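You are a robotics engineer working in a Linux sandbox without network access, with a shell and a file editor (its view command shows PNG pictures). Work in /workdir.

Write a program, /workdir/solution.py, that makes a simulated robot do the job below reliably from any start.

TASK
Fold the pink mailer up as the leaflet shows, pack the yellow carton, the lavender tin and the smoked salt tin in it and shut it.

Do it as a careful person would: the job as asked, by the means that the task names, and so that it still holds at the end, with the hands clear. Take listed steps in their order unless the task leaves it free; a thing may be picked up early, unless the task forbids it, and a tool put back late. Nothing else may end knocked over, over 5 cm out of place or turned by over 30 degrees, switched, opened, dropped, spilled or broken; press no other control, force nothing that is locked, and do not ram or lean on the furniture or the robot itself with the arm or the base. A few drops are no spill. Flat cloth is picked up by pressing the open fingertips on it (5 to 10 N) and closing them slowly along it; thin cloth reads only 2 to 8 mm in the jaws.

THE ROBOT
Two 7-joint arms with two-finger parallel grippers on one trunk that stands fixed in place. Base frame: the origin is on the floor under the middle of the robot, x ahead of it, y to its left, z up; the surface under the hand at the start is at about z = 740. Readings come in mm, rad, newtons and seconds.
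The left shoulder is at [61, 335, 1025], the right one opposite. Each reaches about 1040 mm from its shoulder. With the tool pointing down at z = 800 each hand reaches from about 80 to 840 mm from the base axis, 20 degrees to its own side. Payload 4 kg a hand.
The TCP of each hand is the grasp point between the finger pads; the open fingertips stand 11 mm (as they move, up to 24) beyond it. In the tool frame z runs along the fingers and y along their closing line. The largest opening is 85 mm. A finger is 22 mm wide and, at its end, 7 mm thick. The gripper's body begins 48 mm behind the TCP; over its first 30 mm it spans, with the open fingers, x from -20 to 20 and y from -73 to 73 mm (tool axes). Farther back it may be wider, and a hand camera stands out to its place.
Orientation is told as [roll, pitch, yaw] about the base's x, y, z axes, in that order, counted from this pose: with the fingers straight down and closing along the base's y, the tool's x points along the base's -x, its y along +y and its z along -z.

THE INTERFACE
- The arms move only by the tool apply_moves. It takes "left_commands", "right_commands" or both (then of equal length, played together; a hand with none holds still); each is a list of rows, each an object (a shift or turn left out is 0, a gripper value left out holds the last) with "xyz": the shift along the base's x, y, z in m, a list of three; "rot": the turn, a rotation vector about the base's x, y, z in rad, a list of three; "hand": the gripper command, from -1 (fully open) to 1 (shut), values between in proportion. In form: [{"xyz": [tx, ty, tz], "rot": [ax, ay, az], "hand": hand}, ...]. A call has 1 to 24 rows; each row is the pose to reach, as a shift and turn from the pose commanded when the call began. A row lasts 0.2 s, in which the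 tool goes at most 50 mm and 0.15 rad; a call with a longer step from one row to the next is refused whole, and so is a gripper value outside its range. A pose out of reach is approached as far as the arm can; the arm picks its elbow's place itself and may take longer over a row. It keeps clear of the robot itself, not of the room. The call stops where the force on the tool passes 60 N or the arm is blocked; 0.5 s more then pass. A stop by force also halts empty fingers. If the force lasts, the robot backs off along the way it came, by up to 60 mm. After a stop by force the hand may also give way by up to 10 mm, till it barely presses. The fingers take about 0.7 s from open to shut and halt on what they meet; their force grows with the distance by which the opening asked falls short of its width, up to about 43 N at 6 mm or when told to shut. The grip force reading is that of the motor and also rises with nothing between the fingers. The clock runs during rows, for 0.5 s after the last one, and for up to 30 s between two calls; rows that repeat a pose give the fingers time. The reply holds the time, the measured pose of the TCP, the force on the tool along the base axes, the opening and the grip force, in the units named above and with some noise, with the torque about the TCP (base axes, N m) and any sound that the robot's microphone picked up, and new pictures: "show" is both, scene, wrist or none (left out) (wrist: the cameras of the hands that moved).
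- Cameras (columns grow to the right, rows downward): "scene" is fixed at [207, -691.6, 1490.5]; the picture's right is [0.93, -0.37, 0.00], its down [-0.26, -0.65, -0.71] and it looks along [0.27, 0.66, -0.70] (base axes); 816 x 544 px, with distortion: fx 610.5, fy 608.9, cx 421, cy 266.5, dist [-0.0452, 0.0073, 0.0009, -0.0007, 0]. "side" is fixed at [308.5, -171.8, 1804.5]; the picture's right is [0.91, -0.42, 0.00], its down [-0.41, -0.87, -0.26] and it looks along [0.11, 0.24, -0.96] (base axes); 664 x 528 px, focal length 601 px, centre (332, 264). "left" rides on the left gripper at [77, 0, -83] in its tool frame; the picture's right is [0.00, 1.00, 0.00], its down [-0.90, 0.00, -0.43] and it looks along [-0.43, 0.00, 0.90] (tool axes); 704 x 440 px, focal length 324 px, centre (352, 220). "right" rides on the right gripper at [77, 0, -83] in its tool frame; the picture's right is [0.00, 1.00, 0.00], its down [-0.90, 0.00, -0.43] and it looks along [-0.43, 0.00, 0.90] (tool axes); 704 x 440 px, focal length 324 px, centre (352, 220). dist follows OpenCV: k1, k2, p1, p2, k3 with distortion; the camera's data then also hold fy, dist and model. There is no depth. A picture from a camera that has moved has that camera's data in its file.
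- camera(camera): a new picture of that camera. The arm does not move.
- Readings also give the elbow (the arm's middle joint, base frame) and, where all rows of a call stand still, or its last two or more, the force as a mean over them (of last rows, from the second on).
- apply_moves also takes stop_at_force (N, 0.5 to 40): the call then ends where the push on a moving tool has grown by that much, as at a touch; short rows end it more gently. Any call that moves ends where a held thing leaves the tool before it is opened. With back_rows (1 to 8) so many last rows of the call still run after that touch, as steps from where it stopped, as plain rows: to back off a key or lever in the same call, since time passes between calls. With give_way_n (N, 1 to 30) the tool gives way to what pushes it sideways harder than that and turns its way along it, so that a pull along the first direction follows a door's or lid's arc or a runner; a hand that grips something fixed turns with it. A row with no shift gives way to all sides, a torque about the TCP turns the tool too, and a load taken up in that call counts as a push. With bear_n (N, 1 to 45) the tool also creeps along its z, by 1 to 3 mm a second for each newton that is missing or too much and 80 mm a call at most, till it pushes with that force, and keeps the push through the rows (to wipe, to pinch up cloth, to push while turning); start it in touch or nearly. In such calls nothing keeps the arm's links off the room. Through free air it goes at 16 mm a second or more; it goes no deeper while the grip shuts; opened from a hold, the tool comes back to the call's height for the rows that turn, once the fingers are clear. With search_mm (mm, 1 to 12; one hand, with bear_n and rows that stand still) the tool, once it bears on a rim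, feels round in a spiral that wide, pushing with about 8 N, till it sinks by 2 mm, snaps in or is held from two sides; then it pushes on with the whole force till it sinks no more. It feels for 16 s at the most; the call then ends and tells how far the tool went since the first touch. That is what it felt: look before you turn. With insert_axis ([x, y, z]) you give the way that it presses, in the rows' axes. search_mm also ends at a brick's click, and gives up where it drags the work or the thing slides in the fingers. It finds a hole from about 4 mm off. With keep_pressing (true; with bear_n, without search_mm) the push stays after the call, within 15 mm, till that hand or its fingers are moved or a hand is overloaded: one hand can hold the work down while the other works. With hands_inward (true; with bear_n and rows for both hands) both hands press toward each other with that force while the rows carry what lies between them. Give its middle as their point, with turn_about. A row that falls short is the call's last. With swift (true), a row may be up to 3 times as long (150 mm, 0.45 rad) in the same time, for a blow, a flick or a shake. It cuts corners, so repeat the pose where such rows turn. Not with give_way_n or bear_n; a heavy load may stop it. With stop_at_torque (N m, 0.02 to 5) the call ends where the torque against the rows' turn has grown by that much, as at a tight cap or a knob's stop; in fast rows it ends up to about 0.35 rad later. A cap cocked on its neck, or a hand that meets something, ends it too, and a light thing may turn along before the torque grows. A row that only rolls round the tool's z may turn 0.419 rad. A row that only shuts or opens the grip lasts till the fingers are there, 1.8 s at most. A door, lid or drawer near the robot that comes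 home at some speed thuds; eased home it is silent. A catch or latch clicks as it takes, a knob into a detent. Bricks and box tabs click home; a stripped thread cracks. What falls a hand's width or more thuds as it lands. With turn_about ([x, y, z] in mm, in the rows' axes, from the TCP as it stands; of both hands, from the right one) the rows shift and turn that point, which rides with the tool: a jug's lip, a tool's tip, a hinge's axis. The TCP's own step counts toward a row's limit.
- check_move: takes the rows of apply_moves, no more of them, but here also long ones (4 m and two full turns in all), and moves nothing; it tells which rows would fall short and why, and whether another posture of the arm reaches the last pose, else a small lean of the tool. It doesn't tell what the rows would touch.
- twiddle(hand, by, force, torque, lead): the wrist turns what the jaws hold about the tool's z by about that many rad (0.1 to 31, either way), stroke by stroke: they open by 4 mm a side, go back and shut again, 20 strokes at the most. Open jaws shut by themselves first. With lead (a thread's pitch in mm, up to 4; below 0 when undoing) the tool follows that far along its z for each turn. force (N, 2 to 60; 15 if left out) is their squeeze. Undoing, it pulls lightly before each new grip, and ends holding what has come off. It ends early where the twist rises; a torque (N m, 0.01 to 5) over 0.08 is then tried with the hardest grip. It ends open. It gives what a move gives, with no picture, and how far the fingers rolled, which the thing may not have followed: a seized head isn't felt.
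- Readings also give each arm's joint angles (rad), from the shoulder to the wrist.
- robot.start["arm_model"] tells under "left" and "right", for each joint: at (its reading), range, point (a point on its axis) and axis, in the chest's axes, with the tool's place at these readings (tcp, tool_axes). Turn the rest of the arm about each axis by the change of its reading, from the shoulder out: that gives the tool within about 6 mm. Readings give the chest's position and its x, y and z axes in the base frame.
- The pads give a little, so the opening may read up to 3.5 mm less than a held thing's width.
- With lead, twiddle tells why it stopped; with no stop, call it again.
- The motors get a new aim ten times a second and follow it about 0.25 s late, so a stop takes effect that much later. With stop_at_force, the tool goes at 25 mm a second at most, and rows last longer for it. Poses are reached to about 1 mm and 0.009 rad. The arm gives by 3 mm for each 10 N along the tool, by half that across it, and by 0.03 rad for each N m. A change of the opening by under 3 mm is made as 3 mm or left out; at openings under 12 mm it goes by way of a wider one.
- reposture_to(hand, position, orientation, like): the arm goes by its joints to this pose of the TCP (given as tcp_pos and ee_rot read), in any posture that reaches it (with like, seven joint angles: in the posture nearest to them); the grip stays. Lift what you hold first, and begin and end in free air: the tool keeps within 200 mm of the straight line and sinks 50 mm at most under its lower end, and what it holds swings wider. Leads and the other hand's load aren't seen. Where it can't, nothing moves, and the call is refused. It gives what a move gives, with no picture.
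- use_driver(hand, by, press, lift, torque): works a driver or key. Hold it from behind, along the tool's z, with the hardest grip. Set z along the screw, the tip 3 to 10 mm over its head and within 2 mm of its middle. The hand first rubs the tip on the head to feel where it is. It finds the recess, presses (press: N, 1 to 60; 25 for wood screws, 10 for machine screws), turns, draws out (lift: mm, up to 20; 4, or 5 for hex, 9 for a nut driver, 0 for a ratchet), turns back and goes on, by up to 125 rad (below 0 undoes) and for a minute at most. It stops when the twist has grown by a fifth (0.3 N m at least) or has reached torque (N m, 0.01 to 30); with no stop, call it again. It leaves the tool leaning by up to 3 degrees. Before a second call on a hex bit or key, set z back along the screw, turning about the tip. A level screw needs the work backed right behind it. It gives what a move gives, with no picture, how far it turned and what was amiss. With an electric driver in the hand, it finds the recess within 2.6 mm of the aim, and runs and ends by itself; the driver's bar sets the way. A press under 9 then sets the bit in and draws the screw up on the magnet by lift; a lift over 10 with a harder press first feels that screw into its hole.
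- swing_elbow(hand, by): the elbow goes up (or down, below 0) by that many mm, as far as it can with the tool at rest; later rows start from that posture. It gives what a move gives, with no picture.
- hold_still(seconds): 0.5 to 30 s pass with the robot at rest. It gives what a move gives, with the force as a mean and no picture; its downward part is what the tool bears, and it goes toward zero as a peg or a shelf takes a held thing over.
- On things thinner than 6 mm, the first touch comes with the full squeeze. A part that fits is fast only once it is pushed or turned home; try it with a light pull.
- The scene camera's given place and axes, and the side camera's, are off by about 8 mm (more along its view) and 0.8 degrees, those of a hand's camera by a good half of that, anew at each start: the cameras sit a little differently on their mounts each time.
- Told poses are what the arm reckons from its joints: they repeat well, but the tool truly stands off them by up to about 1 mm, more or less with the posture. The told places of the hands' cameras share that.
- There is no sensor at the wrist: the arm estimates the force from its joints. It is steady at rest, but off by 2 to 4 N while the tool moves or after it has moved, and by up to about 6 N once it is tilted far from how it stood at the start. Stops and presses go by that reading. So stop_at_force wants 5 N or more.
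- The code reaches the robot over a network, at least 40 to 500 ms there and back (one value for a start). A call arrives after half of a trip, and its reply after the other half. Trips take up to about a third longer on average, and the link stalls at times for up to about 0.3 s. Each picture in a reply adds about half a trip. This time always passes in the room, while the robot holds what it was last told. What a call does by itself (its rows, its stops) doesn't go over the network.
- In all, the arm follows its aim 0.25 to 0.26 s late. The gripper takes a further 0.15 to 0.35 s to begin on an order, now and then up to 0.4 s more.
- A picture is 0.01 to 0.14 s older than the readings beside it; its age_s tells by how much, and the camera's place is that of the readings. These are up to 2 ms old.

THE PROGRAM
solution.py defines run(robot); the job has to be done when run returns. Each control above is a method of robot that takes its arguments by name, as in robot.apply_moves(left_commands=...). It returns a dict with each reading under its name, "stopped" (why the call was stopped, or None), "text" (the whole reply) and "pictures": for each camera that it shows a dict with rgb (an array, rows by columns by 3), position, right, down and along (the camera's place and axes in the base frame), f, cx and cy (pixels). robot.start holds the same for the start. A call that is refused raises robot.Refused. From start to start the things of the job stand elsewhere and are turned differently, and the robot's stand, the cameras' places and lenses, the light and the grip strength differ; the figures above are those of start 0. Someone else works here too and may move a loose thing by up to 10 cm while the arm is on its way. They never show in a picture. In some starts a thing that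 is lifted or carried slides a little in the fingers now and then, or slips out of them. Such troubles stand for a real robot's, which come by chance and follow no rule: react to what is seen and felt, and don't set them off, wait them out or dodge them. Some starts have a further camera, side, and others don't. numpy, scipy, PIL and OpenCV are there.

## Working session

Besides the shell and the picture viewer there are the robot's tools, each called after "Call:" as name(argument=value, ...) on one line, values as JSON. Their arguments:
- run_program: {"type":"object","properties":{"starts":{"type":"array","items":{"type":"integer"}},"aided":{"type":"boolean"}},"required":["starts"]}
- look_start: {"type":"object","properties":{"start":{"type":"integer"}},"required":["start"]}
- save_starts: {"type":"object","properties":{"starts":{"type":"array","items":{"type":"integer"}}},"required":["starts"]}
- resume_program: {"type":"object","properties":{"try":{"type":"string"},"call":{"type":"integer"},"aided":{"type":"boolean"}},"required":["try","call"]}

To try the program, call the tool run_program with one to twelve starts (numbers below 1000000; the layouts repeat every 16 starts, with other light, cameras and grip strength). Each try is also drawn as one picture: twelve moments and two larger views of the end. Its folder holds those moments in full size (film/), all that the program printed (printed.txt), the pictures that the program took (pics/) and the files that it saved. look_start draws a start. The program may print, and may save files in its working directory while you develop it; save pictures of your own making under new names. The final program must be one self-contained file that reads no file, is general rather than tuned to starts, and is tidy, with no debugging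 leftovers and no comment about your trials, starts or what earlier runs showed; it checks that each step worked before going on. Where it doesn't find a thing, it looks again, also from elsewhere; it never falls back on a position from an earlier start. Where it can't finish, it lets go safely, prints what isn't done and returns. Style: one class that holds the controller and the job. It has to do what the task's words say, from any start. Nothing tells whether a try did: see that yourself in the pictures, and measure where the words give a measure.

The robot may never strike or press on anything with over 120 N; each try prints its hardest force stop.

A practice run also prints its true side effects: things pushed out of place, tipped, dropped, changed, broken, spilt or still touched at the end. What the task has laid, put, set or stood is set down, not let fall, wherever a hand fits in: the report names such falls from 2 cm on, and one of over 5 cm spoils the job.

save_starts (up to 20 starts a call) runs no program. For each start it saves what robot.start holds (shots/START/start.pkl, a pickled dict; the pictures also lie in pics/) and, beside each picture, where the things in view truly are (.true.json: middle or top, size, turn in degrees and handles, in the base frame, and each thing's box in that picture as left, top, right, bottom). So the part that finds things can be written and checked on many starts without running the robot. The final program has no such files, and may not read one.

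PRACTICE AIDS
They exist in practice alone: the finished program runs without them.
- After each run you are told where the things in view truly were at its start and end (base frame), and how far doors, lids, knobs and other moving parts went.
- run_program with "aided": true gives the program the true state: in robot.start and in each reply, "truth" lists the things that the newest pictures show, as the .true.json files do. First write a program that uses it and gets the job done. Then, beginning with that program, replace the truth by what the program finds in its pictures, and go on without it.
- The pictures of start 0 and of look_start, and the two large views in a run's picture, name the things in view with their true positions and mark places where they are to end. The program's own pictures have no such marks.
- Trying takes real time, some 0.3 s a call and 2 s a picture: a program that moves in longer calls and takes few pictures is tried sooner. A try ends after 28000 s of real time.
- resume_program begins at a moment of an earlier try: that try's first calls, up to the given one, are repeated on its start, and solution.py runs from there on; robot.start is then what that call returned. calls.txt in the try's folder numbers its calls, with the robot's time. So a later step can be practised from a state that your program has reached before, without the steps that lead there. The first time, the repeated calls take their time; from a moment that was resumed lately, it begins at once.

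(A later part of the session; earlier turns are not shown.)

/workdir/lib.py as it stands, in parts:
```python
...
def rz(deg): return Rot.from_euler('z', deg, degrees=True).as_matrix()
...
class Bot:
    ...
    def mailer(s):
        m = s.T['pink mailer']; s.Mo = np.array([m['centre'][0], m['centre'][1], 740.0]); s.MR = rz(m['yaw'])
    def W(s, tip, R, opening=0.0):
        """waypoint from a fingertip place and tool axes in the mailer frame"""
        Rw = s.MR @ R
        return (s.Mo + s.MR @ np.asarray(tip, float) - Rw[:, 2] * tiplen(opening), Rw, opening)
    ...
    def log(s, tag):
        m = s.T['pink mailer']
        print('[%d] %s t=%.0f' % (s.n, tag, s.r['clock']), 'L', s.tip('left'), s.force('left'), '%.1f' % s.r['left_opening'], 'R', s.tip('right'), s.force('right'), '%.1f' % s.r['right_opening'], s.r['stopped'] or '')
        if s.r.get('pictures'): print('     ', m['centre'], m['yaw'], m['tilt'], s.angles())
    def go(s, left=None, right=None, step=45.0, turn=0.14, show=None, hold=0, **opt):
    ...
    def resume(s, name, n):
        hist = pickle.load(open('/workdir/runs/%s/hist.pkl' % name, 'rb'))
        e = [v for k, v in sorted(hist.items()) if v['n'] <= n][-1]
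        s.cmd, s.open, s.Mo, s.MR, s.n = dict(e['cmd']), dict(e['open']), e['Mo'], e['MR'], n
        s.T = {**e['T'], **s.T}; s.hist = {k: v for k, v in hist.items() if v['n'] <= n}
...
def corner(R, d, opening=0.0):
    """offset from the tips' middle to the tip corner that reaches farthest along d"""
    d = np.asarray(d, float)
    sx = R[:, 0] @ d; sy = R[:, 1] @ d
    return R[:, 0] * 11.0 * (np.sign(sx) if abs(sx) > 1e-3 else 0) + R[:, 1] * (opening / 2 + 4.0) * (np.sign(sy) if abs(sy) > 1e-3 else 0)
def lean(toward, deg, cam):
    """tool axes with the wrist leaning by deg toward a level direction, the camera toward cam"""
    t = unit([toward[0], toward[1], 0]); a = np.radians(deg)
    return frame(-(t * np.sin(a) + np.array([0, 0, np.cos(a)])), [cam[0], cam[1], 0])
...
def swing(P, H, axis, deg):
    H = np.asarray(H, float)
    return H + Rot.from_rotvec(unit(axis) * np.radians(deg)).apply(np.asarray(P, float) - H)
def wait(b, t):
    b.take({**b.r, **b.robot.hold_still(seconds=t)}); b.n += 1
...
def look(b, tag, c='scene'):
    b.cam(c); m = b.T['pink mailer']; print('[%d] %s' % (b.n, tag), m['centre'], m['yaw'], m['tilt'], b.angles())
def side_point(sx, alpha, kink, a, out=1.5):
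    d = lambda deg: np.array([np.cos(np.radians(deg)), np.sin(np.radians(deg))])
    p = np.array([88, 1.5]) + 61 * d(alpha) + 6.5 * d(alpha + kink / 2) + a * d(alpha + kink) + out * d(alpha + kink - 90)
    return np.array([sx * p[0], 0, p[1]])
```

```bash
cd /workdir; cat >> lib.py <<'E'
def tipverts(opening=0.0):
    return np.array([(x, sy * (opening / 2 + y), -s) for x in (-11, 11) for sy in (-1, 1) for y, s in ((4, 0), (13, 8))])
def touch(b, p, n, R, opening=0.0):
    """waypoint with the fingertip corner that leads along n at the point p"""
    v = tipverts(opening) @ R.T; d = v @ np.asarray(n, float)
    return b.W(np.asarray(p, float) - v[d > d.max() - 0.05].mean(0), R, opening)
def wall_pt(sy, X, th, r, out=1.5):
    t = np.radians(th); n = np.array([0, -sy * np.sin(t), np.cos(t)])
    return np.array([X, sy * (54 + r * np.cos(t)), 1.5 + r * np.sin(t)]) - n * out, n
def expect(b, **kw):
    names = {''.join(w[0] for w in n.split()[2:]) if n != 'pink mailer lid' else 'lid': t['now'] for n, t in b.T.items() if 'now' in t and 'mailer' in n}
    for k, (lo, hi) in kw.items():
        if not lo <= names[k] <= hi: raise SystemExit('unexpected %s=%.0f' % (k, names[k]))
E
cat > stages.py <<'E'
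SIDE = {'left': -1, 'right': 1}
def above(b, xy, R, z, op=0.0): return b.W([xy[0], xy[1], z] - corner(R, [0, 0, -1], op), R, op)
def press(b, h, xy, R, depth, op=0.0, **other): b.go(**{h: above(b, xy, R, -depth, op)}, **other, step=20, hold=1)
def front_wall(b):
    RL = lean([-1, 0], 30, [0, -1]); RR = lean([1, 0], 0, [0, -1]); cr = RR[:, 0] * -11
    X = 45
    b.go(left=above(b, (-20, 33), RL, 40), right=b.W([X, -124, 60] - cr, RR))
    press(b, 'left', (-20, 33), RL, 17, right=b.W([X, -124, -1] - cr, RR)); b.log('down')
    def arc(a, r, dz=0): return b.W(np.array([X, -54 - r * np.cos(np.radians(a)), dz + r * np.sin(np.radians(a))]) - cr, RR)
    b.go(left=above(b, (-20, 28), RL, -17), right=arc(0, 47, -1), step=6, hold=1); b.log('in')
    b.go(right=[arc(a, 47) for a in range(5, 46, 5)] + [arc(45, 75), arc(0, 70, 1), arc(0, 58, 1)], step=15)
    pts = ((49, 1), (44, 10), (39, 20), (32, 28), (20, 34), (0, 36), (-20, 36), (-30, 34))
    b.go(right=[b.W(np.array([X, -54 - y, z]) - cr, RR) for y, z in pts], step=10, hold=1, show='wrist'); b.log('over')
    b.go(right=[b.W(np.array([X, -54 - y, z]) - cr, RR) for y, z in ((-20, 40), (0, 45), (22, 48), (28, 90))], step=14, show='wrist'); b.log('free')
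    expect(b, fw=(60, 90))
RP = lean([1, 0], 0, [-1, 0])
def carry_and_back(b, goal):
    RL = lean([-1, 0], 30, [0, -1])
    b.go(left=[above(b, (-20, 33), RL, 40), b.W([-120, 30, 160], RL)], right=b.W([30, -64, 100], RP, 50))
    b.go(right=[b.W([30, -62, 24], RP, 50), b.W([30, -55, 24], RP, 0)], step=30, hold=3); b.log('pinch')
    b.Mo = np.array([goal[0], goal[1], 740.0]); b.MR = rz(-90)
    RH = lean([-1, 0.35], 31, [0, 1])
    b.go(right=b.W([30, -55, 25], RP, 0), left=b.W([-120, 80, 120], lean([-1, 0], 30, [1, 0])), step=30)
    b.go(left=above(b, (-45, 95), RH, 50))
    press(b, 'left', (-45, 95), RH, 14); b.log('down')
    def lift(a): return b.W(swing([30, -54, 1.5], [0, 54, 1.5], [1, 0, 0], -a) + [0, 0, 23.0], RP, 0)
    b.go(right=[lift(a) for a in range(7, 78, 7)], hold=2, show='scene'); b.log('lift')
    b.go(right=[lift(a) for a in (70, 60, 50, 42)])
    RS = lean([1, 0], 0, [1, 0])
    b.go(left=[above(b, (-60, 100), RH, 40), above(b, (-200, 130), RH, 140)], step=40)
    b.go(right=[lift(a) for a in (35, 25, 15, 8, 3, 0)], left=[above(b, (-200, 130), RH, 140)] * 2 + [b.W([-120, 230, 190], lean([-1, 0], 10, [1, 1])), b.W([-20, 290, 150], RS)], show='scene'); b.log('flat')
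    expect(b, bw=(18, 45))
    b.go(left=[lid_edge(b, RS, a) for a in range(22, 106, 7)], hold=3, show='scene'); b.log('sweep')
    b.go(left=[lid_edge(b, RS, a) for a in (95, 85, 75, 65, 55)] + [b.W([-20, 210, 230], RS)], show='scene'); b.log('free')
    expect(b, bw=(40, 70))
def lid_edge(b, R, a):
    t = np.radians(a)
    return b.W([-20, 54 + 218 * np.cos(t) + 14, 1.5 + 218 * np.sin(t) - 25], R)
def move_box(b, goal):
    lw = b.cmd['left']
    b.Mo = np.array([goal[0], goal[1], 740.0]); b.MR = rz(-90)
    b.go(right=b.W([30, -55, 25], RP, 0), left=b.W([-20, 215, 230], lean([1, 0], 0, [1, 0])), step=30)
    b.go(right=[b.W([30, -60, 25], RP, 30), b.W([30, -70, 25], RP, 60)], step=5, hold=1)
    b.go(right=b.W([30, -70, 100], RP, 60), show='both'); b.log('let go')
def hold_flap(b, h, **other):
    sx = SIDE[h]; R = lean([sx, 0], 30, [-sx, 0])
    b.go(**{h: [above(b, (sx * 185, 0), R, 90, 66), above(b, (sx * 185, 0), R, 25, 66)]}, **other)
    press(b, h, (sx * 185, 0), R, 9, 66); b.log('hold')
def leave_flap(b, h):
    sx = SIDE[h]; return above(b, (sx * 185, 0), lean([sx, 0], 30, [-sx, 0]), 60, 66)
def back_over(b):
    RS = lean([1, 0], 0, [1, 0]); RB = lean([0, 1], 8, [1, 0])
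    at = lambda th, r: touch(b, *wall_pt(1, -10, th, r), RB)
    b.go(left=[lid_edge(b, RS, a) for a in (42, 50, 58, 66, 74, 82, 90, 98)] + [at(a, 195) for a in (108, 116, 124, 130)] + [at(133, 150), at(135, 100), at(137, 54)], show='scene'); b.log('137')
    b.go(left=[at(143, 48), at(150, 44), at(158, 41)], hold=1); wait(b, 3); look(b, 'held'); b.log('')
    b.go(left=[at(150, 44), at(143, 48), at(137, 54), at(135, 100), at(133, 150)] + [at(a, 195) for a in (130, 124, 118, 112, 106)] + [lid_edge(b, RS, a) for a in (100, 95, 90, 85, 80, 75)] + [b.W([-20, 130, 250], RS)], show='scene'); b.log('free')
    expect(b, bw=(75, 100))
def front_over(b):
    RV = lean([1, 0], 0, [-1, 0]); RB = lean([0, -1], 8, [-1, 0])
    at = lambda th, r: touch(b, *wall_pt(-1, 35, th, r), RB)
    b.go(right=[b.W([35, -120, 90], RB), b.W([35, -120, 30], RB), b.W([35, -90, 34], RB), at(100, 48), at(120, 52), at(135, 52)], step=30)
    b.go(right=[at(143, 48), at(150, 44), at(158, 41)], hold=1); wait(b, 3); look(b, 'held', 'right'); b.log('')
    b.go(right=[at(150, 44), at(143, 48), at(135, 52), at(120, 52), at(100, 50), at(90, 48), at(80, 48), at(70, 48), b.W([35, -95, 90], RB)], step=10, show='wrist'); b.log('free')
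    expect(b, fw=(75, 100))
def ears(b, h):
    sx = SIDE[h]
    for sy in (-1, 1):
        RE = lean([sx, -0.25 * sy], 50, [0, -1])
        def at(a, r=33, z=12): return b.W([sx * (84.5 + r * np.cos(np.radians(a))), sy * (56 - r * np.sin(np.radians(a))), z], RE)
        start = [b.W([sx * 160, sy * 95, 70 if sy < 0 else 30], RE), b.W([sx * 150, sy * 100, 14], RE), at(-70, 45)]
        b.go(**{h: start + [at(a) for a in range(-45, 136, 15)]}, hold=5, show='wrist'); b.log('ear over')
        b.go(**{h: [at(a) for a in (115, 95, 75, 55)] + [at(45, 55, 20), b.W([sx * 160, 0, 25], RE)]}, show='wrist'); b.log('ear free')
def hold_floor(b, h, x=10, **other):
    sx = SIDE[h]; R = lean([sx, 0], 15, [0, -1])
    b.go(**{h: [above(b, (sx * 110, 0), R, 100), above(b, (sx * x, 0), R, 90), above(b, (sx * x, 0), R, 30)]}, **other)
    press(b, h, (sx * x, 0), R, 10); b.log('hold')
def restore(b, h):
    sx = SIDE[h]; RE = lean([sx, 0], 50, [0, -1]); P = lambda x, y, z: b.W([sx * x, y, z], RE)
    b.go(**{h: [P(160, 20, 40), P(160, 100, 40), P(70, 100, 36)]})
    b.go(**{h: [P(70, 64, 36)] * 4 + [P(70, 78, 36)]}, step=6, show='wrist'); b.log('back pushed')
    b.go(**{h: [P(70, 100, 36), P(170, 100, 40), P(160, -92, 40), P(60, -92, 36)]})
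    b.go(**{h: [P(60, -64, 36)] * 4 + [P(60, -78, 36)]}, step=6, show='wrist'); b.log('front pushed')
def side_lift(b, h):
    sx = SIDE[h]; RR = lean([1, 0], 0, [-sx, 0]); cr = np.array([-11.0 * sx, 0, 0])
    b.go(**{h: b.W([sx * 225, 0, 60] - cr, RR)})
    b.go(**{h: b.W([sx * 225, 0, -1] - cr, RR)}, step=20, hold=1); b.log('down')
    def arc(a, pre): return b.W(swing([sx * (213 - pre), 0, -1], [sx * 88, 0, 1.5], [0, -sx, 0], a) - cr, RR)
    b.go(**{h: arc(0, 4.5)}, step=6, hold=1); b.log('in')
    b.go(**{h: [arc(a, 4.5) for a in range(4, 61, 4)] + [arc(60, -20)]}, show='wrist'); b.log('free')
def pusher(b, sx, p, lam, op=55, off=6):
    R = lean([sx, 0], lam, [0, -1]); inward = R[:, 1] * -np.sign(R[0, 1]) * sx
    return b.W(p - inward * (op / 2 + off), R, op)
def side_roll(b, h):
    sx = SIDE[h]; push = lambda p, *a: pusher(b, sx, p, *a)
    b.go(**{h: [push(np.array([sx * 225, 0, 110]), 20), push(np.array([sx * 218, 0, 27]), 20)]})
    b.go(**{h: [push(np.array([sx * 200, 0, 29]), 21)] + [push(side_point(sx, a, 20, 44), min(35, 10 + a)) for a in range(12, 91, 6)]}, show='wrist'); b.log('90')
    b.go(**{h: [push(side_point(sx, 90, k, 44), 35 - (k - 22) * 0.2) for k in (30, 40, 50, 60, 70, 80, 90)]}, show='wrist'); b.log('k90')
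def side_lock(b, h, o):
    sx = SIDE[h]
    def roll(k, a, lam):
        p = side_point(sx, 90, k, a); op = (91 - sx * p[0]) / np.cos(np.radians(lam))
        return pusher(b, sx, p, lam, op, 0)
    RL = lean([-sx, 0], 15, [0, -1])
    b.go(**{h: [roll(100, 42, 17), roll(110, 41, 13), roll(120, 40, 9)]}, hold=1, show='wrist'); b.log('k120')
    b.go(**{o: [above(b, (-sx * 25, 0), RL, 80), above(b, (-sx * 120, 0), RL, 150)]})
    b.go(**{h: [roll(k, 39, max(0, (140 - k) * .4)) for k in (126, 132, 138, 144, 150)]}, hold=1, show='wrist'); b.log('k150')
    b.go(**{h: [roll(k, 40, 0) for k in (155, 160, 165, 170)]}, hold=1, show='wrist'); b.log('k170')
    RV = lean([1, 0], 0, [0, -1])
    b.go(**{h: [b.W([sx * 85, 0, 22], RV, 0)]}, hold=4, show='wrist'); b.log('shut')
    b.go(**{h: b.W([sx * 85, 0, 22], RV, 30)}, hold=3, show='wrist'); b.log('open')
E
cat > e.py <<'E'
def run(robot):
    b = Bot(robot); b.mailer()
    try:
        front_wall(b); carry_and_back(b, (365, 230)); move_box(b, (440, 230))
        hold_flap(b, 'right'); back_over(b)
        hold_flap(b, 'left', right=leave_flap(b, 'right')); front_over(b); b.mailer()
        ears(b, 'right')
    except SystemExit as e: print(e)
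E
cat lib.py stages.py e.py > solution.py
```

```text
(no output)
```

Call:
run_program(starts=[15], aided=true)

```text
start 15: the program ran to its end; ended at 50 s after 17 calls; force stops 0; side effects: gift box front is still touched; picture: runs/022_start15/film.png
truly, at the start (base frame, mm): pink mailer middle [440.0, 183.0, 741.0], turned -78.0 degrees; yellow carton middle [488.0, -304.0, 755.0], turned 7.0 degrees; pink mailer inside top [444.0, 184.0, 743.0], turned -78.0 degrees; lavender tin middle [468.0, -146.0, 756.0], turned 7.0 degrees; smoked salt tin middle [478.0, -225.0, 756.0], turned 7.0 degrees; pink mailer right back ear middle [544.0, 94.0, 741.0], turned to 0.0 degrees (shut 90.0, open 0.0); pink mailer back wall middle [523.0, 201.0, 741.0], turned to -0.0 degrees (shut 90.0, open 0.0); pink mailer right outer wall middle [465.0, 67.0, 741.0], turned to -0.0 degrees (shut 90.0, open 0.0); pink mailer right lid wing middle [625.0, 121.0, 741.0], turned to 0.0 degrees (shut 90.0, open 0.0); orange prep tray middle [478.0, -227.0, 745.0], turned 7.0 degrees; pink mailer lid middle [604.0, 218.0, 741.0], turned to -0.0 degrees (shut 90.0, open 0.0); pink mailer right wall top middle [472.0, 34.0, 741.0], turned to 0.0 degrees (shut 90.0, open 0.0); pink mailer right inner wall middle [479.0, 1.0, 741.0], turned to 0.0 degrees (shut 90.0, open 0.0); pink mailer right front ear middle [381.0, 60.0, 741.0], turned to -0.0 degrees (shut 90.0, open 0.0); pink mailer left back ear middle [499.0, 307.0, 741.0], turned to 0.0 degrees (shut 90.0, open 0.0); pink mailer front wall middle [358.0, 166.0, 741.0], turned to 0.0 degrees (shut 90.0, open 0.0)
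truly, at the end (base frame, mm): pink mailer middle [367.0, 228.0, 741.0], turned -90.0 degrees; yellow carton middle [488.0, -304.0, 755.0], turned 7.0 degrees; pink mailer inside top [371.0, 228.0, 743.0], turned -90.0 degrees; lavender tin middle [468.0, -146.0, 756.0], turned 7.0 degrees; smoked salt tin middle [478.0, -225.0, 756.0], turned 7.0 degrees; pink mailer front wall middle [313.0, 228.0, 772.0], turned to 89.8 degrees (shut 90.0, open 0.0); pink mailer right front ear middle [313.0, 119.0, 771.0], turned to 0.0 degrees (shut 90.0, open 0.0); pink mailer right outer wall middle [367.0, 109.0, 742.0], turned to 0.4 degrees (shut 90.0, open 0.0); pink mailer left front ear middle [314.0, 336.0, 771.0], turned to 0.0 degrees (shut 90.0, open 0.0); pink mailer back wall middle [446.0, 228.0, 760.0], turned to 36.2 degrees (shut 90.0, open 0.0); pink mailer tuck flap middle [576.0, 227.0, 856.0], turned to 1.4 degrees (shut 90.0, open 0.0); pink mailer right wall top middle [367.0, 75.0, 742.0], turned to -0.0 degrees (shut 90.0, open 0.0); pink mailer right back ear middle [445.0, 119.0, 759.0], turned to 0.2 degrees (shut 90.0, open 0.0); pink mailer left outer wall middle [368.0, 347.0, 742.0], turned to 0.4 degrees (shut 90.0, open 0.0); pink mailer right inner wall middle [367.0, 42.0, 742.0], turned to 0.0 degrees (shut 90.0, open 0.0); pink mailer left back ear middle [445.0, 336.0, 759.0], turned to 0.7 degrees (shut 90.0, open 0.0)
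truly, parts that move: pink mailer right back ear turns from 90 (shut) to 0 (open) degrees: 0 at the start, 0 to 0.2 on the way, 0.2 at the end; pink mailer back wall turns from 90 (shut) to 0 (open) degrees: -0 at the start, -0.1 to 88.3 on the way, 36.2 at the end; pink mailer right outer wall turns from 90 (shut) to 0 (open) degrees: -0 at the start, -0 to 0.7 on the way, 0.4 at the end; pink mailer right lid wing turns from 90 (shut) to 0 (open) degrees: 0 at the start, 0 to 0.2 on the way, 0.2 at the end; pink mailer lid turns from 90 (shut) to 0 (open) degrees: -0 at the start, -0.1 to 8.5 on the way, 8.5 at the end; pink mailer right wall top turns from 90 (shut) to 0 (open) degrees: 0 at the start, 0 to 0 on the way, -0 at the end; pink mailer right inner wall turns from 90 (shut) to 0 (open) degrees: 0 at the start, 0 to 0 on the way, 0 at the end; pink mailer right front ear turns from 90 (shut) to 0 (open) degrees: -0 at the start, -0 to -0 on the way, 0 at the end
[2] down t=5 L [-16.   33.5   3.1] [-5.4 -6.3 44.9] 0.0 R [  45.4 -135.1   -0.2] [-0.6 -0.8  1.6] 0.0 
[3] in t=7 L [-16.   34.1   3.1] [-3.4  1.7 42. ] 0.0 R [  45.5 -126.1   -0.1] [  4.3 -23.3   7.9] 0.0 
[5] over t=16 L [-15.8  36.1   3.2] [-3.   3.5 41.4] 0.0 R [ 44.  -37.4  34.1] [-1.5 -5.  -0.2] 0.0 
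      [444.0, 183.0, 741.0] -76.0 0 bw=0 fw=127 lbe=0 lfe=0 low=0 lwt=-0 lid=-0 rbe=0 rfe=0 row=0 rwt=-0
[6] free t=18 L [-15.8  36.1   3.2] [-3.1  3.5 41.3] 0.0 R [ 45.3 -92.2  90.5] [-0.9 -0.6 -0.6] 0.0 
      [444.0, 183.0, 741.0] -76.0 0 bw=0 fw=65 lbe=0 lfe=0 llw=-0 low=0 lwt=-0 lid=-0 rbe=0 rfe=0 row=0
[8] pinch t=24 L [-119.5   29.6  160. ] [-0.2 -0.1 -0.4] 0.0 R [ 30.3 -53.2  25.7] [ 0.  -0.4  2.4] 2.9 
[11] down t=32 L [-41.5  84.7   4.7] [-3.4 -4.5 35.6] 0.0 R [ 29.9 -54.1  25.3] [-2.8  0.5  1.4] 2.9 
[12] lift t=36 L [-41.3  85.1   4.7] [-2.8 -3.9 34.8] 0.0 R [ 30.6  29.4 130.5] [ 0.4 -4.3 -1.2] 3.2 
      [408.0, 226.0, 794.0] -90.0 76 bw=76 fw=14 lbe=1 lfe=0 liw=-0 llw=1 low=2 lwt=0 lid=0 rfe=0 row=0
[15] flat t=43 L [-19.6 290.1 149.8] [ 0.6 -0.9 -1.3] 0.0 R [ 29.8 -52.8  25.5] [ 0.9 -1.1  4.1] 2.9 
      [367.0, 227.0, 742.0] -90.0 0 bw=31 fw=90 lfe=0 low=1 lid=0 rbe=0 rfe=0 riw=0 row=1 rwt=-0 tf=0
   >> left hand out of reach, approached as far as the arm can: row 14 (row 14: the arm would meet the other arm; short by 14.0 mm and 0.0 rad)
[16] sweep t=47 L [-19.9  48.5 193.6] [ 0.   1.  -1.2] 0.0 R [ 29.5 -53.5  25.4] [-2.6 -2.8  2.8] 2.9 
      [366.0, 228.0, 743.0] -90.0 1 bw=88 fw=91 lfe=0 llw=1 lid=8 rbe=0 rfe=0 rlw=0 row=0 rwt=-0 tf=3
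[17] free t=49 L [-19.7 224.  231.9] [ 0.9 -1.1 -1.7] 0.0 R [ 29.3 -52.8  25.7] [ 0.1 -1.2  4.7] 2.9 
      [367.0, 228.0, 742.0] -90.0 0 bw=36 fw=90 lbe=1 lfe=0 low=0 rbe=0 rfe=0 riw=0 row=0 rwt=-0 tf=1
unexpected bw=36
```

```bash
cd /workdir; cut -c1-200 $(ls -d runs/* | tail -1)/printed.txt | head -40
```

```text
[2] down t=5 L [-16.   33.5   3.1] [-5.4 -6.3 44.9] 0.0 R [  45.4 -135.1   -0.2] [-0.6 -0.8  1.6] 0.0 
[3] in t=7 L [-16.   34.1   3.1] [-3.4  1.7 42. ] 0.0 R [  45.5 -126.1   -0.1] [  4.3 -23.3   7.9] 0.0 
[5] over t=16 L [-15.8  36.1   3.2] [-3.   3.5 41.4] 0.0 R [ 44.  -37.4  34.1] [-1.5 -5.  -0.2] 0.0 
      [444.0, 183.0, 741.0] -76.0 0 bw=0 fw=127 lbe=0 lfe=0 low=0 lwt=-0 lid=-0 rbe=0 rfe=0 row=0 rwt=-0
[6] free t=18 L [-15.8  36.1   3.2] [-3.1  3.5 41.3] 0.0 R [ 45.3 -92.2  90.5] [-0.9 -0.6 -0.6] 0.0 
      [444.0, 183.0, 741.0] -76.0 0 bw=0 fw=65 lbe=0 lfe=0 llw=-0 low=0 lwt=-0 lid=-0 rbe=0 rfe=0 row=0
[8] pinch t=24 L [-119.5   29.6  160. ] [-0.2 -0.1 -0.4] 0.0 R [ 30.3 -53.2  25.7] [ 0.  -0.4  2.4] 2.9 
[11] down t=32 L [-41.5  84.7   4.7] [-3.4 -4.5 35.6] 0.0 R [ 29.9 -54.1  25.3] [-2.8  0.5  1.4] 2.9 
[12] lift t=36 L [-41.3  85.1   4.7] [-2.8 -3.9 34.8] 0.0 R [ 30.6  29.4 130.5] [ 0.4 -4.3 -1.2] 3.2 
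      [408.0, 226.0, 794.0] -90.0 76 bw=76 fw=14 lbe=1 lfe=0 liw=-0 llw=1 low=2 lwt=0 lid=0 rfe=0 row=0
[15] flat t=43 L [-19.6 290.1 149.8] [ 0.6 -0.9 -1.3] 0.0 R [ 29.8 -52.8  25.5] [ 0.9 -1.1  4.1] 2.9 
      [367.0, 227.0, 742.0] -90.0 0 bw=31 fw=90 lfe=0 low=1 lid=0 rbe=0 rfe=0 riw=0 row=1 rwt=-0 tf=0
   >> left hand out of reach, approached as far as the arm can: row 14 (row 14: the arm would meet the other arm; short by 14.0 mm and 0.0 rad)
[16] sweep t=47 L [-19.9  48.5 193.6] [ 0.   1.  -1.2] 0.0 R [ 29.5 -53.5  25.4] [-2.6 -2.8  2.8] 2.9 
      [366.0, 228.0, 743.0] -90.0 1 bw=88 fw=91 lfe=0 llw=1 lid=8 rbe=0 rfe=0 rlw=0 row=0 rwt=-0 tf=3
[17] free t=49 L [-19.7 224.  231.9] [ 0.9 -1.1 -1.7] 0.0 R [ 29.3 -52.8  25.7] [ 0.1 -1.2  4.7] 2.9 
      [367.0, 228.0, 742.0] -90.0 0 bw=36 fw=90 lbe=1 lfe=0 low=0 rbe=0 rfe=0 riw=0 row=0 rwt=-0 tf=1
unexpected bw=36
```

```bash
cd /workdir; python3 - <<'E'
s=open('stages.py').read()
s=s.replace('''def move_box(b, goal):
    lw = b.cmd['left']
    b.Mo = np.array([goal[0], goal[1], 740.0]); b.MR = rz(-90)
    b.go(right=b.W([30, -55, 25], RP, 0), left=b.W([-20, 215, 230], lean([1, 0], 0, [1, 0])), step=30)
    b.go(''','''def let_go(b):
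    b.go(''')
s=s.replace("b.go(left=[lid_edge(b, RS, a) for a in (42, 50,","b.go(left=[b.W([-20, 275, 200], RS)] + [lid_edge(b, RS, a) for a in (26, 34, 42, 50,")
s=s.replace("expect(b, bw=(40, 70))","expect(b, bw=(33, 70))")
open('stages.py','w').write(s)
E
cat > e.py <<'E'
def run(robot):
    b = Bot(robot); b.resume('022_start15', 17)
    try:
        let_go(b); b.mailer()
        hold_flap(b, 'right'); back_over(b)
        hold_flap(b, 'left', right=leave_flap(b, 'right')); front_over(b); b.mailer()
        ears(b, 'right')
    except SystemExit as e: print(e)
E
cat lib.py stages.py e.py > solution.py
```

```text
(no output)
```

Call:
resume_program(try="022_start15", call=17, aided=true)

```text
start 15: the program ran to its end; ended at 89 s after 16 calls; force stops 0; side effects: gift box is still touched; gift box right roll is still touched; gift box right inner is still touched; picture: runs/023_start15/film.png
truly, at the start (base frame, mm): pink mailer middle [440.0, 183.0, 741.0], turned -78.0 degrees; yellow carton middle [488.0, -304.0, 755.0], turned 7.0 degrees; pink mailer inside top [444.0, 184.0, 743.0], turned -78.0 degrees; lavender tin middle [468.0, -146.0, 756.0], turned 7.0 degrees; smoked salt tin middle [478.0, -225.0, 756.0], turned 7.0 degrees; pink mailer right back ear middle [544.0, 94.0, 741.0], turned to 0.0 degrees (shut 90.0, open 0.0); pink mailer back wall middle [523.0, 201.0, 741.0], turned to -0.0 degrees (shut 90.0, open 0.0); pink mailer right outer wall middle [465.0, 67.0, 741.0], turned to -0.0 degrees (shut 90.0, open 0.0); pink mailer right lid wing middle [625.0, 121.0, 741.0], turned to 0.0 degrees (shut 90.0, open 0.0); orange prep tray middle [478.0, -227.0, 745.0], turned 7.0 degrees; pink mailer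 lid middle [604.0, 218.0, 741.0], turned to -0.0 degrees (shut 90.0, open 0.0); pink mailer right wall top middle [472.0, 34.0, 741.0], turned to 0.0 degrees (shut 90.0, open 0.0); pink mailer right inner wall middle [479.0, 1.0, 741.0], turned to 0.0 degrees (shut 90.0, open 0.0); pink mailer right front ear middle [381.0, 60.0, 741.0], turned to -0.0 degrees (shut 90.0, open 0.0); pink mailer left back ear middle [499.0, 307.0, 741.0], turned to 0.0 degrees (shut 90.0, open 0.0); pink mailer front wall middle [358.0, 166.0, 741.0], turned to 0.0 degrees (shut 90.0, open 0.0)
truly, at the end (base frame, mm): pink mailer middle [172.0, 227.0, 731.0], turned -90.0 degrees; yellow carton middle [488.0, -304.0, 755.0], turned 7.0 degrees; pink mailer inside top [176.0, 227.0, 729.0], turned -90.0 degrees; lavender tin middle [468.0, -146.0, 756.0], turned 7.0 degrees; smoked salt tin middle [478.0, -225.0, 756.0], turned 7.0 degrees; pink mailer left lid wing middle [311.0, 327.0, 750.0], turned to 0.8 degrees (shut 90.0, open 0.0); pink mailer lid middle [311.0, 227.0, 749.0], turned to 2.3 degrees (shut 90.0, open 0.0); pink mailer tuck flap middle [371.0, 227.0, 797.0], turned to 24.5 degrees (shut 90.0, open 0.0); pink mailer right lid wing middle [311.0, 128.0, 750.0], turned to 0.8 degrees (shut 90.0, open 0.0); pink mailer front wall middle [135.0, 227.0, 798.0], turned to 51.3 degrees (shut 90.0, open 0.0); pink mailer back wall middle [238.0, 227.0, 709.0], turned to 71.0 degrees (shut 90.0, open 0.0); pink mailer right front ear middle [135.0, 119.0, 797.0], turned to 0.0 degrees (shut 90.0, open 0.0); pink mailer right back ear middle [237.0, 119.0, 708.0], turned to 1.1 degrees (shut 90.0, open 0.0); pink mailer left back ear middle [237.0, 336.0, 708.0], turned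 to -0.6 degrees (shut 90.0, open 0.0); pink mailer right outer wall middle [172.0, 108.0, 731.0], turned to -0.0 degrees (shut 90.0, open 0.0); pink mailer right wall top middle [172.0, 74.0, 731.0], turned to -0.2 degrees (shut 90.0, open 0.0)
truly, parts that move: pink mailer right back ear turns from 90 (shut) to 0 (open) degrees: 0 at the start, -3.3 to 1.1 on the way, 1.1 at the end; pink mailer back wall turns from 90 (shut) to 0 (open) degrees: -0 at the start, -0.1 to 137 on the way, 71 at the end; pink mailer right outer wall turns from 90 (shut) to 0 (open) degrees: -0 at the start, -0.3 to 0.7 on the way, -0 at the end; pink mailer right lid wing turns from 90 (shut) to 0 (open) degrees: 0 at the start, 0 to 0.8 on the way, 0.8 at the end; pink mailer lid turns from 90 (shut) to 0 (open) degrees: -0 at the start, -0.1 to 8.5 on the way, 2.3 at the end; pink mailer right wall top turns from 90 (shut) to 0 (open) degrees: 0 at the start, -0.6 to 0 on the way, -0.2 at the end; pink mailer right inner wall turns from 90 (shut) to 0 (open) degrees: 0 at the start, 0 to 0.7 on the way, 0.2 at the end; pink mailer right front ear turns from 90 (shut) to 0 (open) degrees: -0 at the start, -0 to -0 on the way, 0 at the end
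[19] let go t=53 L [-19.7 224.  231.7] [ 1.  -1.2 -1.5] 0.0 R [ 30.4 -69.8 100.9] [ 0.2 -0.   0. ] 60.5 
      [369.0, 226.0, 741.0] -89.0 0 bw=36 fw=52 lfe=0 low=0 lid=0 rbe=0 rfe=0 riw=0 row=0 rwt=-0 tf=1
[21] hold t=56 L [-19.6 220.1 231.8] [ 0.4 -0.2 -1.2] 0.0 R [174.4   1.1   7.5] [ 5.3 -4.1 23.9] 66.8 
[22] 137 t=62 L [-9.8 34.2 40.3] [-1.8  0.5  0.4] 0.0 R [174.1   1.    7.5] [ 4.6 -4.  23.8] 66.8 
      [369.0, 227.0, 742.0] -89.0 0 bw=124 fw=52 lbe=1 llw=1 lid=0 rbe=0 rfe=0 riw=1 rlw=0 row=-0 rwt=-1
[25] held [369.0, 227.0, 741.0] -89.0 0 bw=137 fw=52 lbe=-3 llw=1 lid=1 rbe=-3 rfe=0 riw=1 rlw=0 row=-0 rwt=-1
[25]  t=67 L [-8.7 36.2 22.1] [0.7 1.6 6.4] 0.0 R [174.    1.    7.6] [ 4.5 -3.9 23.8] 66.8 
      [369.0, 227.0, 741.0] -89.0 0 bw=137 fw=52 lbe=-3 llw=1 lid=1 rbe=-3 rfe=0 riw=1 rlw=0 row=-0 rwt=-1
[26] free t=72 L [-18.6 144.  251.4] [ 0.1 -0.  -0.3] 0.0 R [173.7   0.6   7.6] [ 3.8 -3.7 23.3] 66.8 
      [368.0, 227.0, 742.0] -89.0 0 bw=76 fw=52 llw=1 lid=1 rbe=-1 rfe=0 riw=1 rlw=0 row=-0 rwt=-0 tf=1
[28] hold t=78 L [-174.6   15.1    5.6] [ 2.4  0.6 10.5] 69.7 R [175.5  -0.4  64.8] [ 0.6 -0.5 -0.8] 64.4 
   >> stopped in row 2 (left hand): the held thing left the tool; the commanded pose is now the measured one
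[32] held [171.0, 224.0, 760.0] -88.0 57 bw=71 fw=51 lbe=-1 llw=1 lid=2 rbe=1 rfe=0 rlw=1 row=-0 rwt=-0 tf=24
[32]  t=85 L [-176.1   15.8    5.6] [-0.2  0.2  0. ] 66.4 R [ 35.  -20.4  18.2] [-0.7 -1.1  0.3] 0.0 
      [171.0, 224.0, 760.0] -88.0 57 bw=71 fw=51 lbe=-1 llw=1 lid=2 rbe=1 rfe=0 rlw=1 row=-0 rwt=-0 tf=24
[33] free t=89 L [-176.1   15.8    5.6] [0.  0.4 0. ] 66.4 R [ 34.9 -95.   91. ] [-0.5  0.2 -1.9] 0.0 
      [172.0, 227.0, 731.0] -90.0 43 bw=71 fw=51 lbe=-1 llw=1 lid=2 rbe=1 rfe=0 rlw=1 row=-0 rwt=-0 tf=24
unexpected fw=51
```

View /workdir/runs/023_start15/film.png

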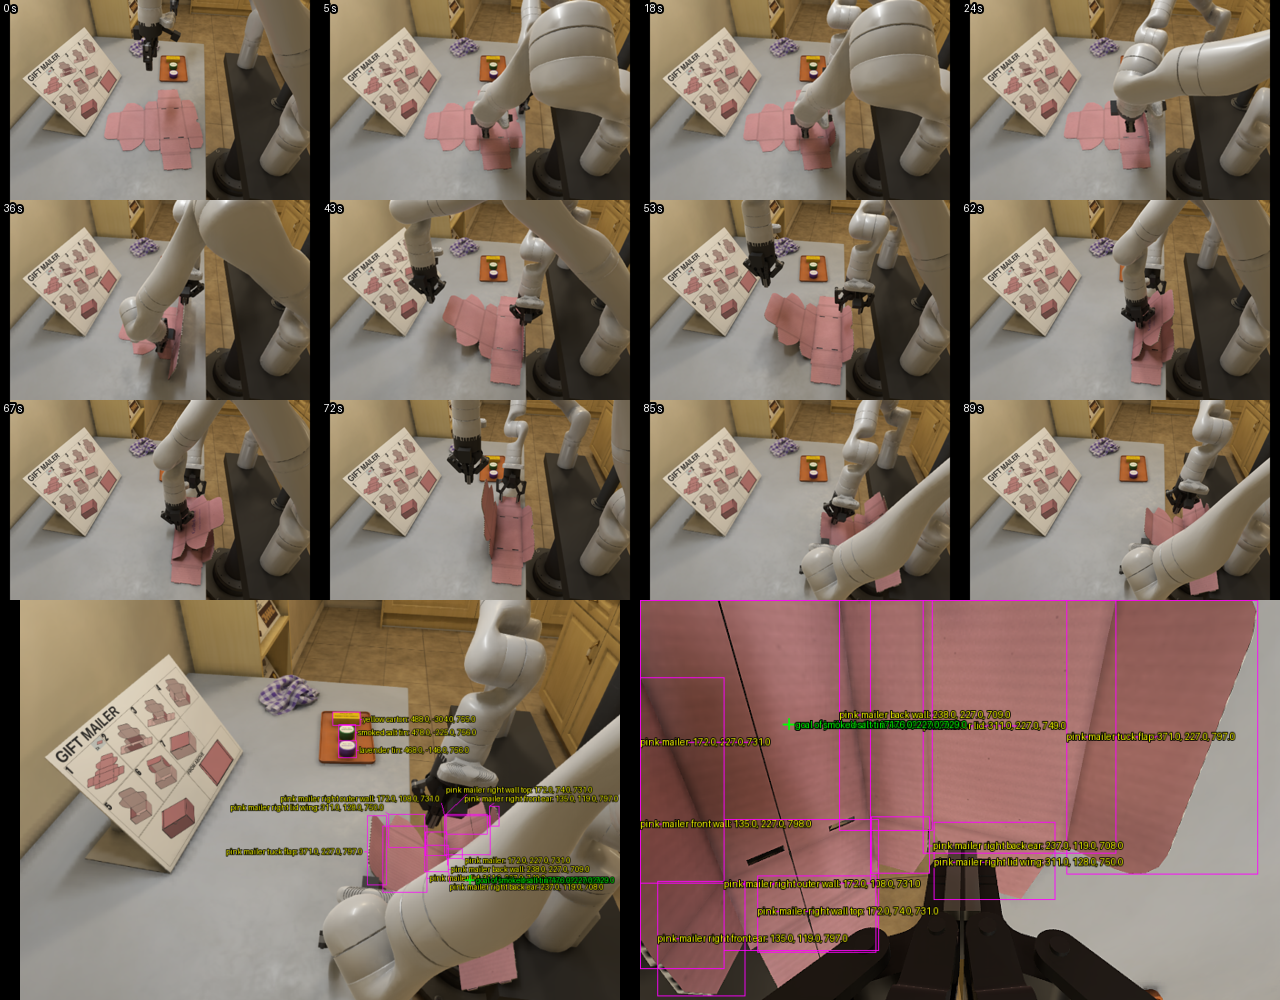

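```bash
cd /workdir; cat runs/023_start15/calls.txt; ls runs/023_start15 runs/023_start15/film runs/023_start15/pics
```

```text
1 2.7 s apply_moves
2 5.2 s apply_moves
3 6.9 s apply_moves
4 11.1 s apply_moves
5 15.5 s apply_moves
6 18.1 s apply_moves
7 22.2 s apply_moves
8 24.4 s apply_moves
9 27.1 s apply_moves
10 30.3 s apply_moves
11 32.2 s apply_moves
12 35.5 s apply_moves
13 37.1 s apply_moves
14 39.3 s apply_moves
15 43.4 s apply_moves
16 47.1 s apply_moves
17 49.4 s apply_moves
18 51.4 s apply_moves
19 52.6 s apply_moves
20 55.0 s apply_moves
21 56.3 s apply_moves
22 61.7 s apply_moves
23 63.4 s apply_moves
24 67.2 s hold_still
25 67.4 s camera
26 72.4 s apply_moves
27 75.6 s apply_moves
28 77.5 s apply_moves
29 79.1 s apply_moves
30 81.3 s apply_moves
31 85.0 s hold_still
32 85.2 s camera
33 89.3 s apply_moves
runs/023_start15:
calls.txt
film
film.png
hist.pkl
pics
printed.txt
solution.py

runs/023_start15/film:
00_0s.png
01_5s.png
02_18s.png
03_24s.png
04_36s.png
05_43s.png
06_53s.png
07_62s.png
08_67s.png
09_72s.png
10_85s.png
11_89s.png

runs/023_start15/pics:
025_scene.json
025_scene.png
027_right.json
027_right.png
027_scene.json
027_scene.png
030_scene.json
030_scene.png
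034_scene.json
034_scene.png
035_scene.json
035_scene.png
043_right.json
043_right.png
044_right.json
044_right.png
```

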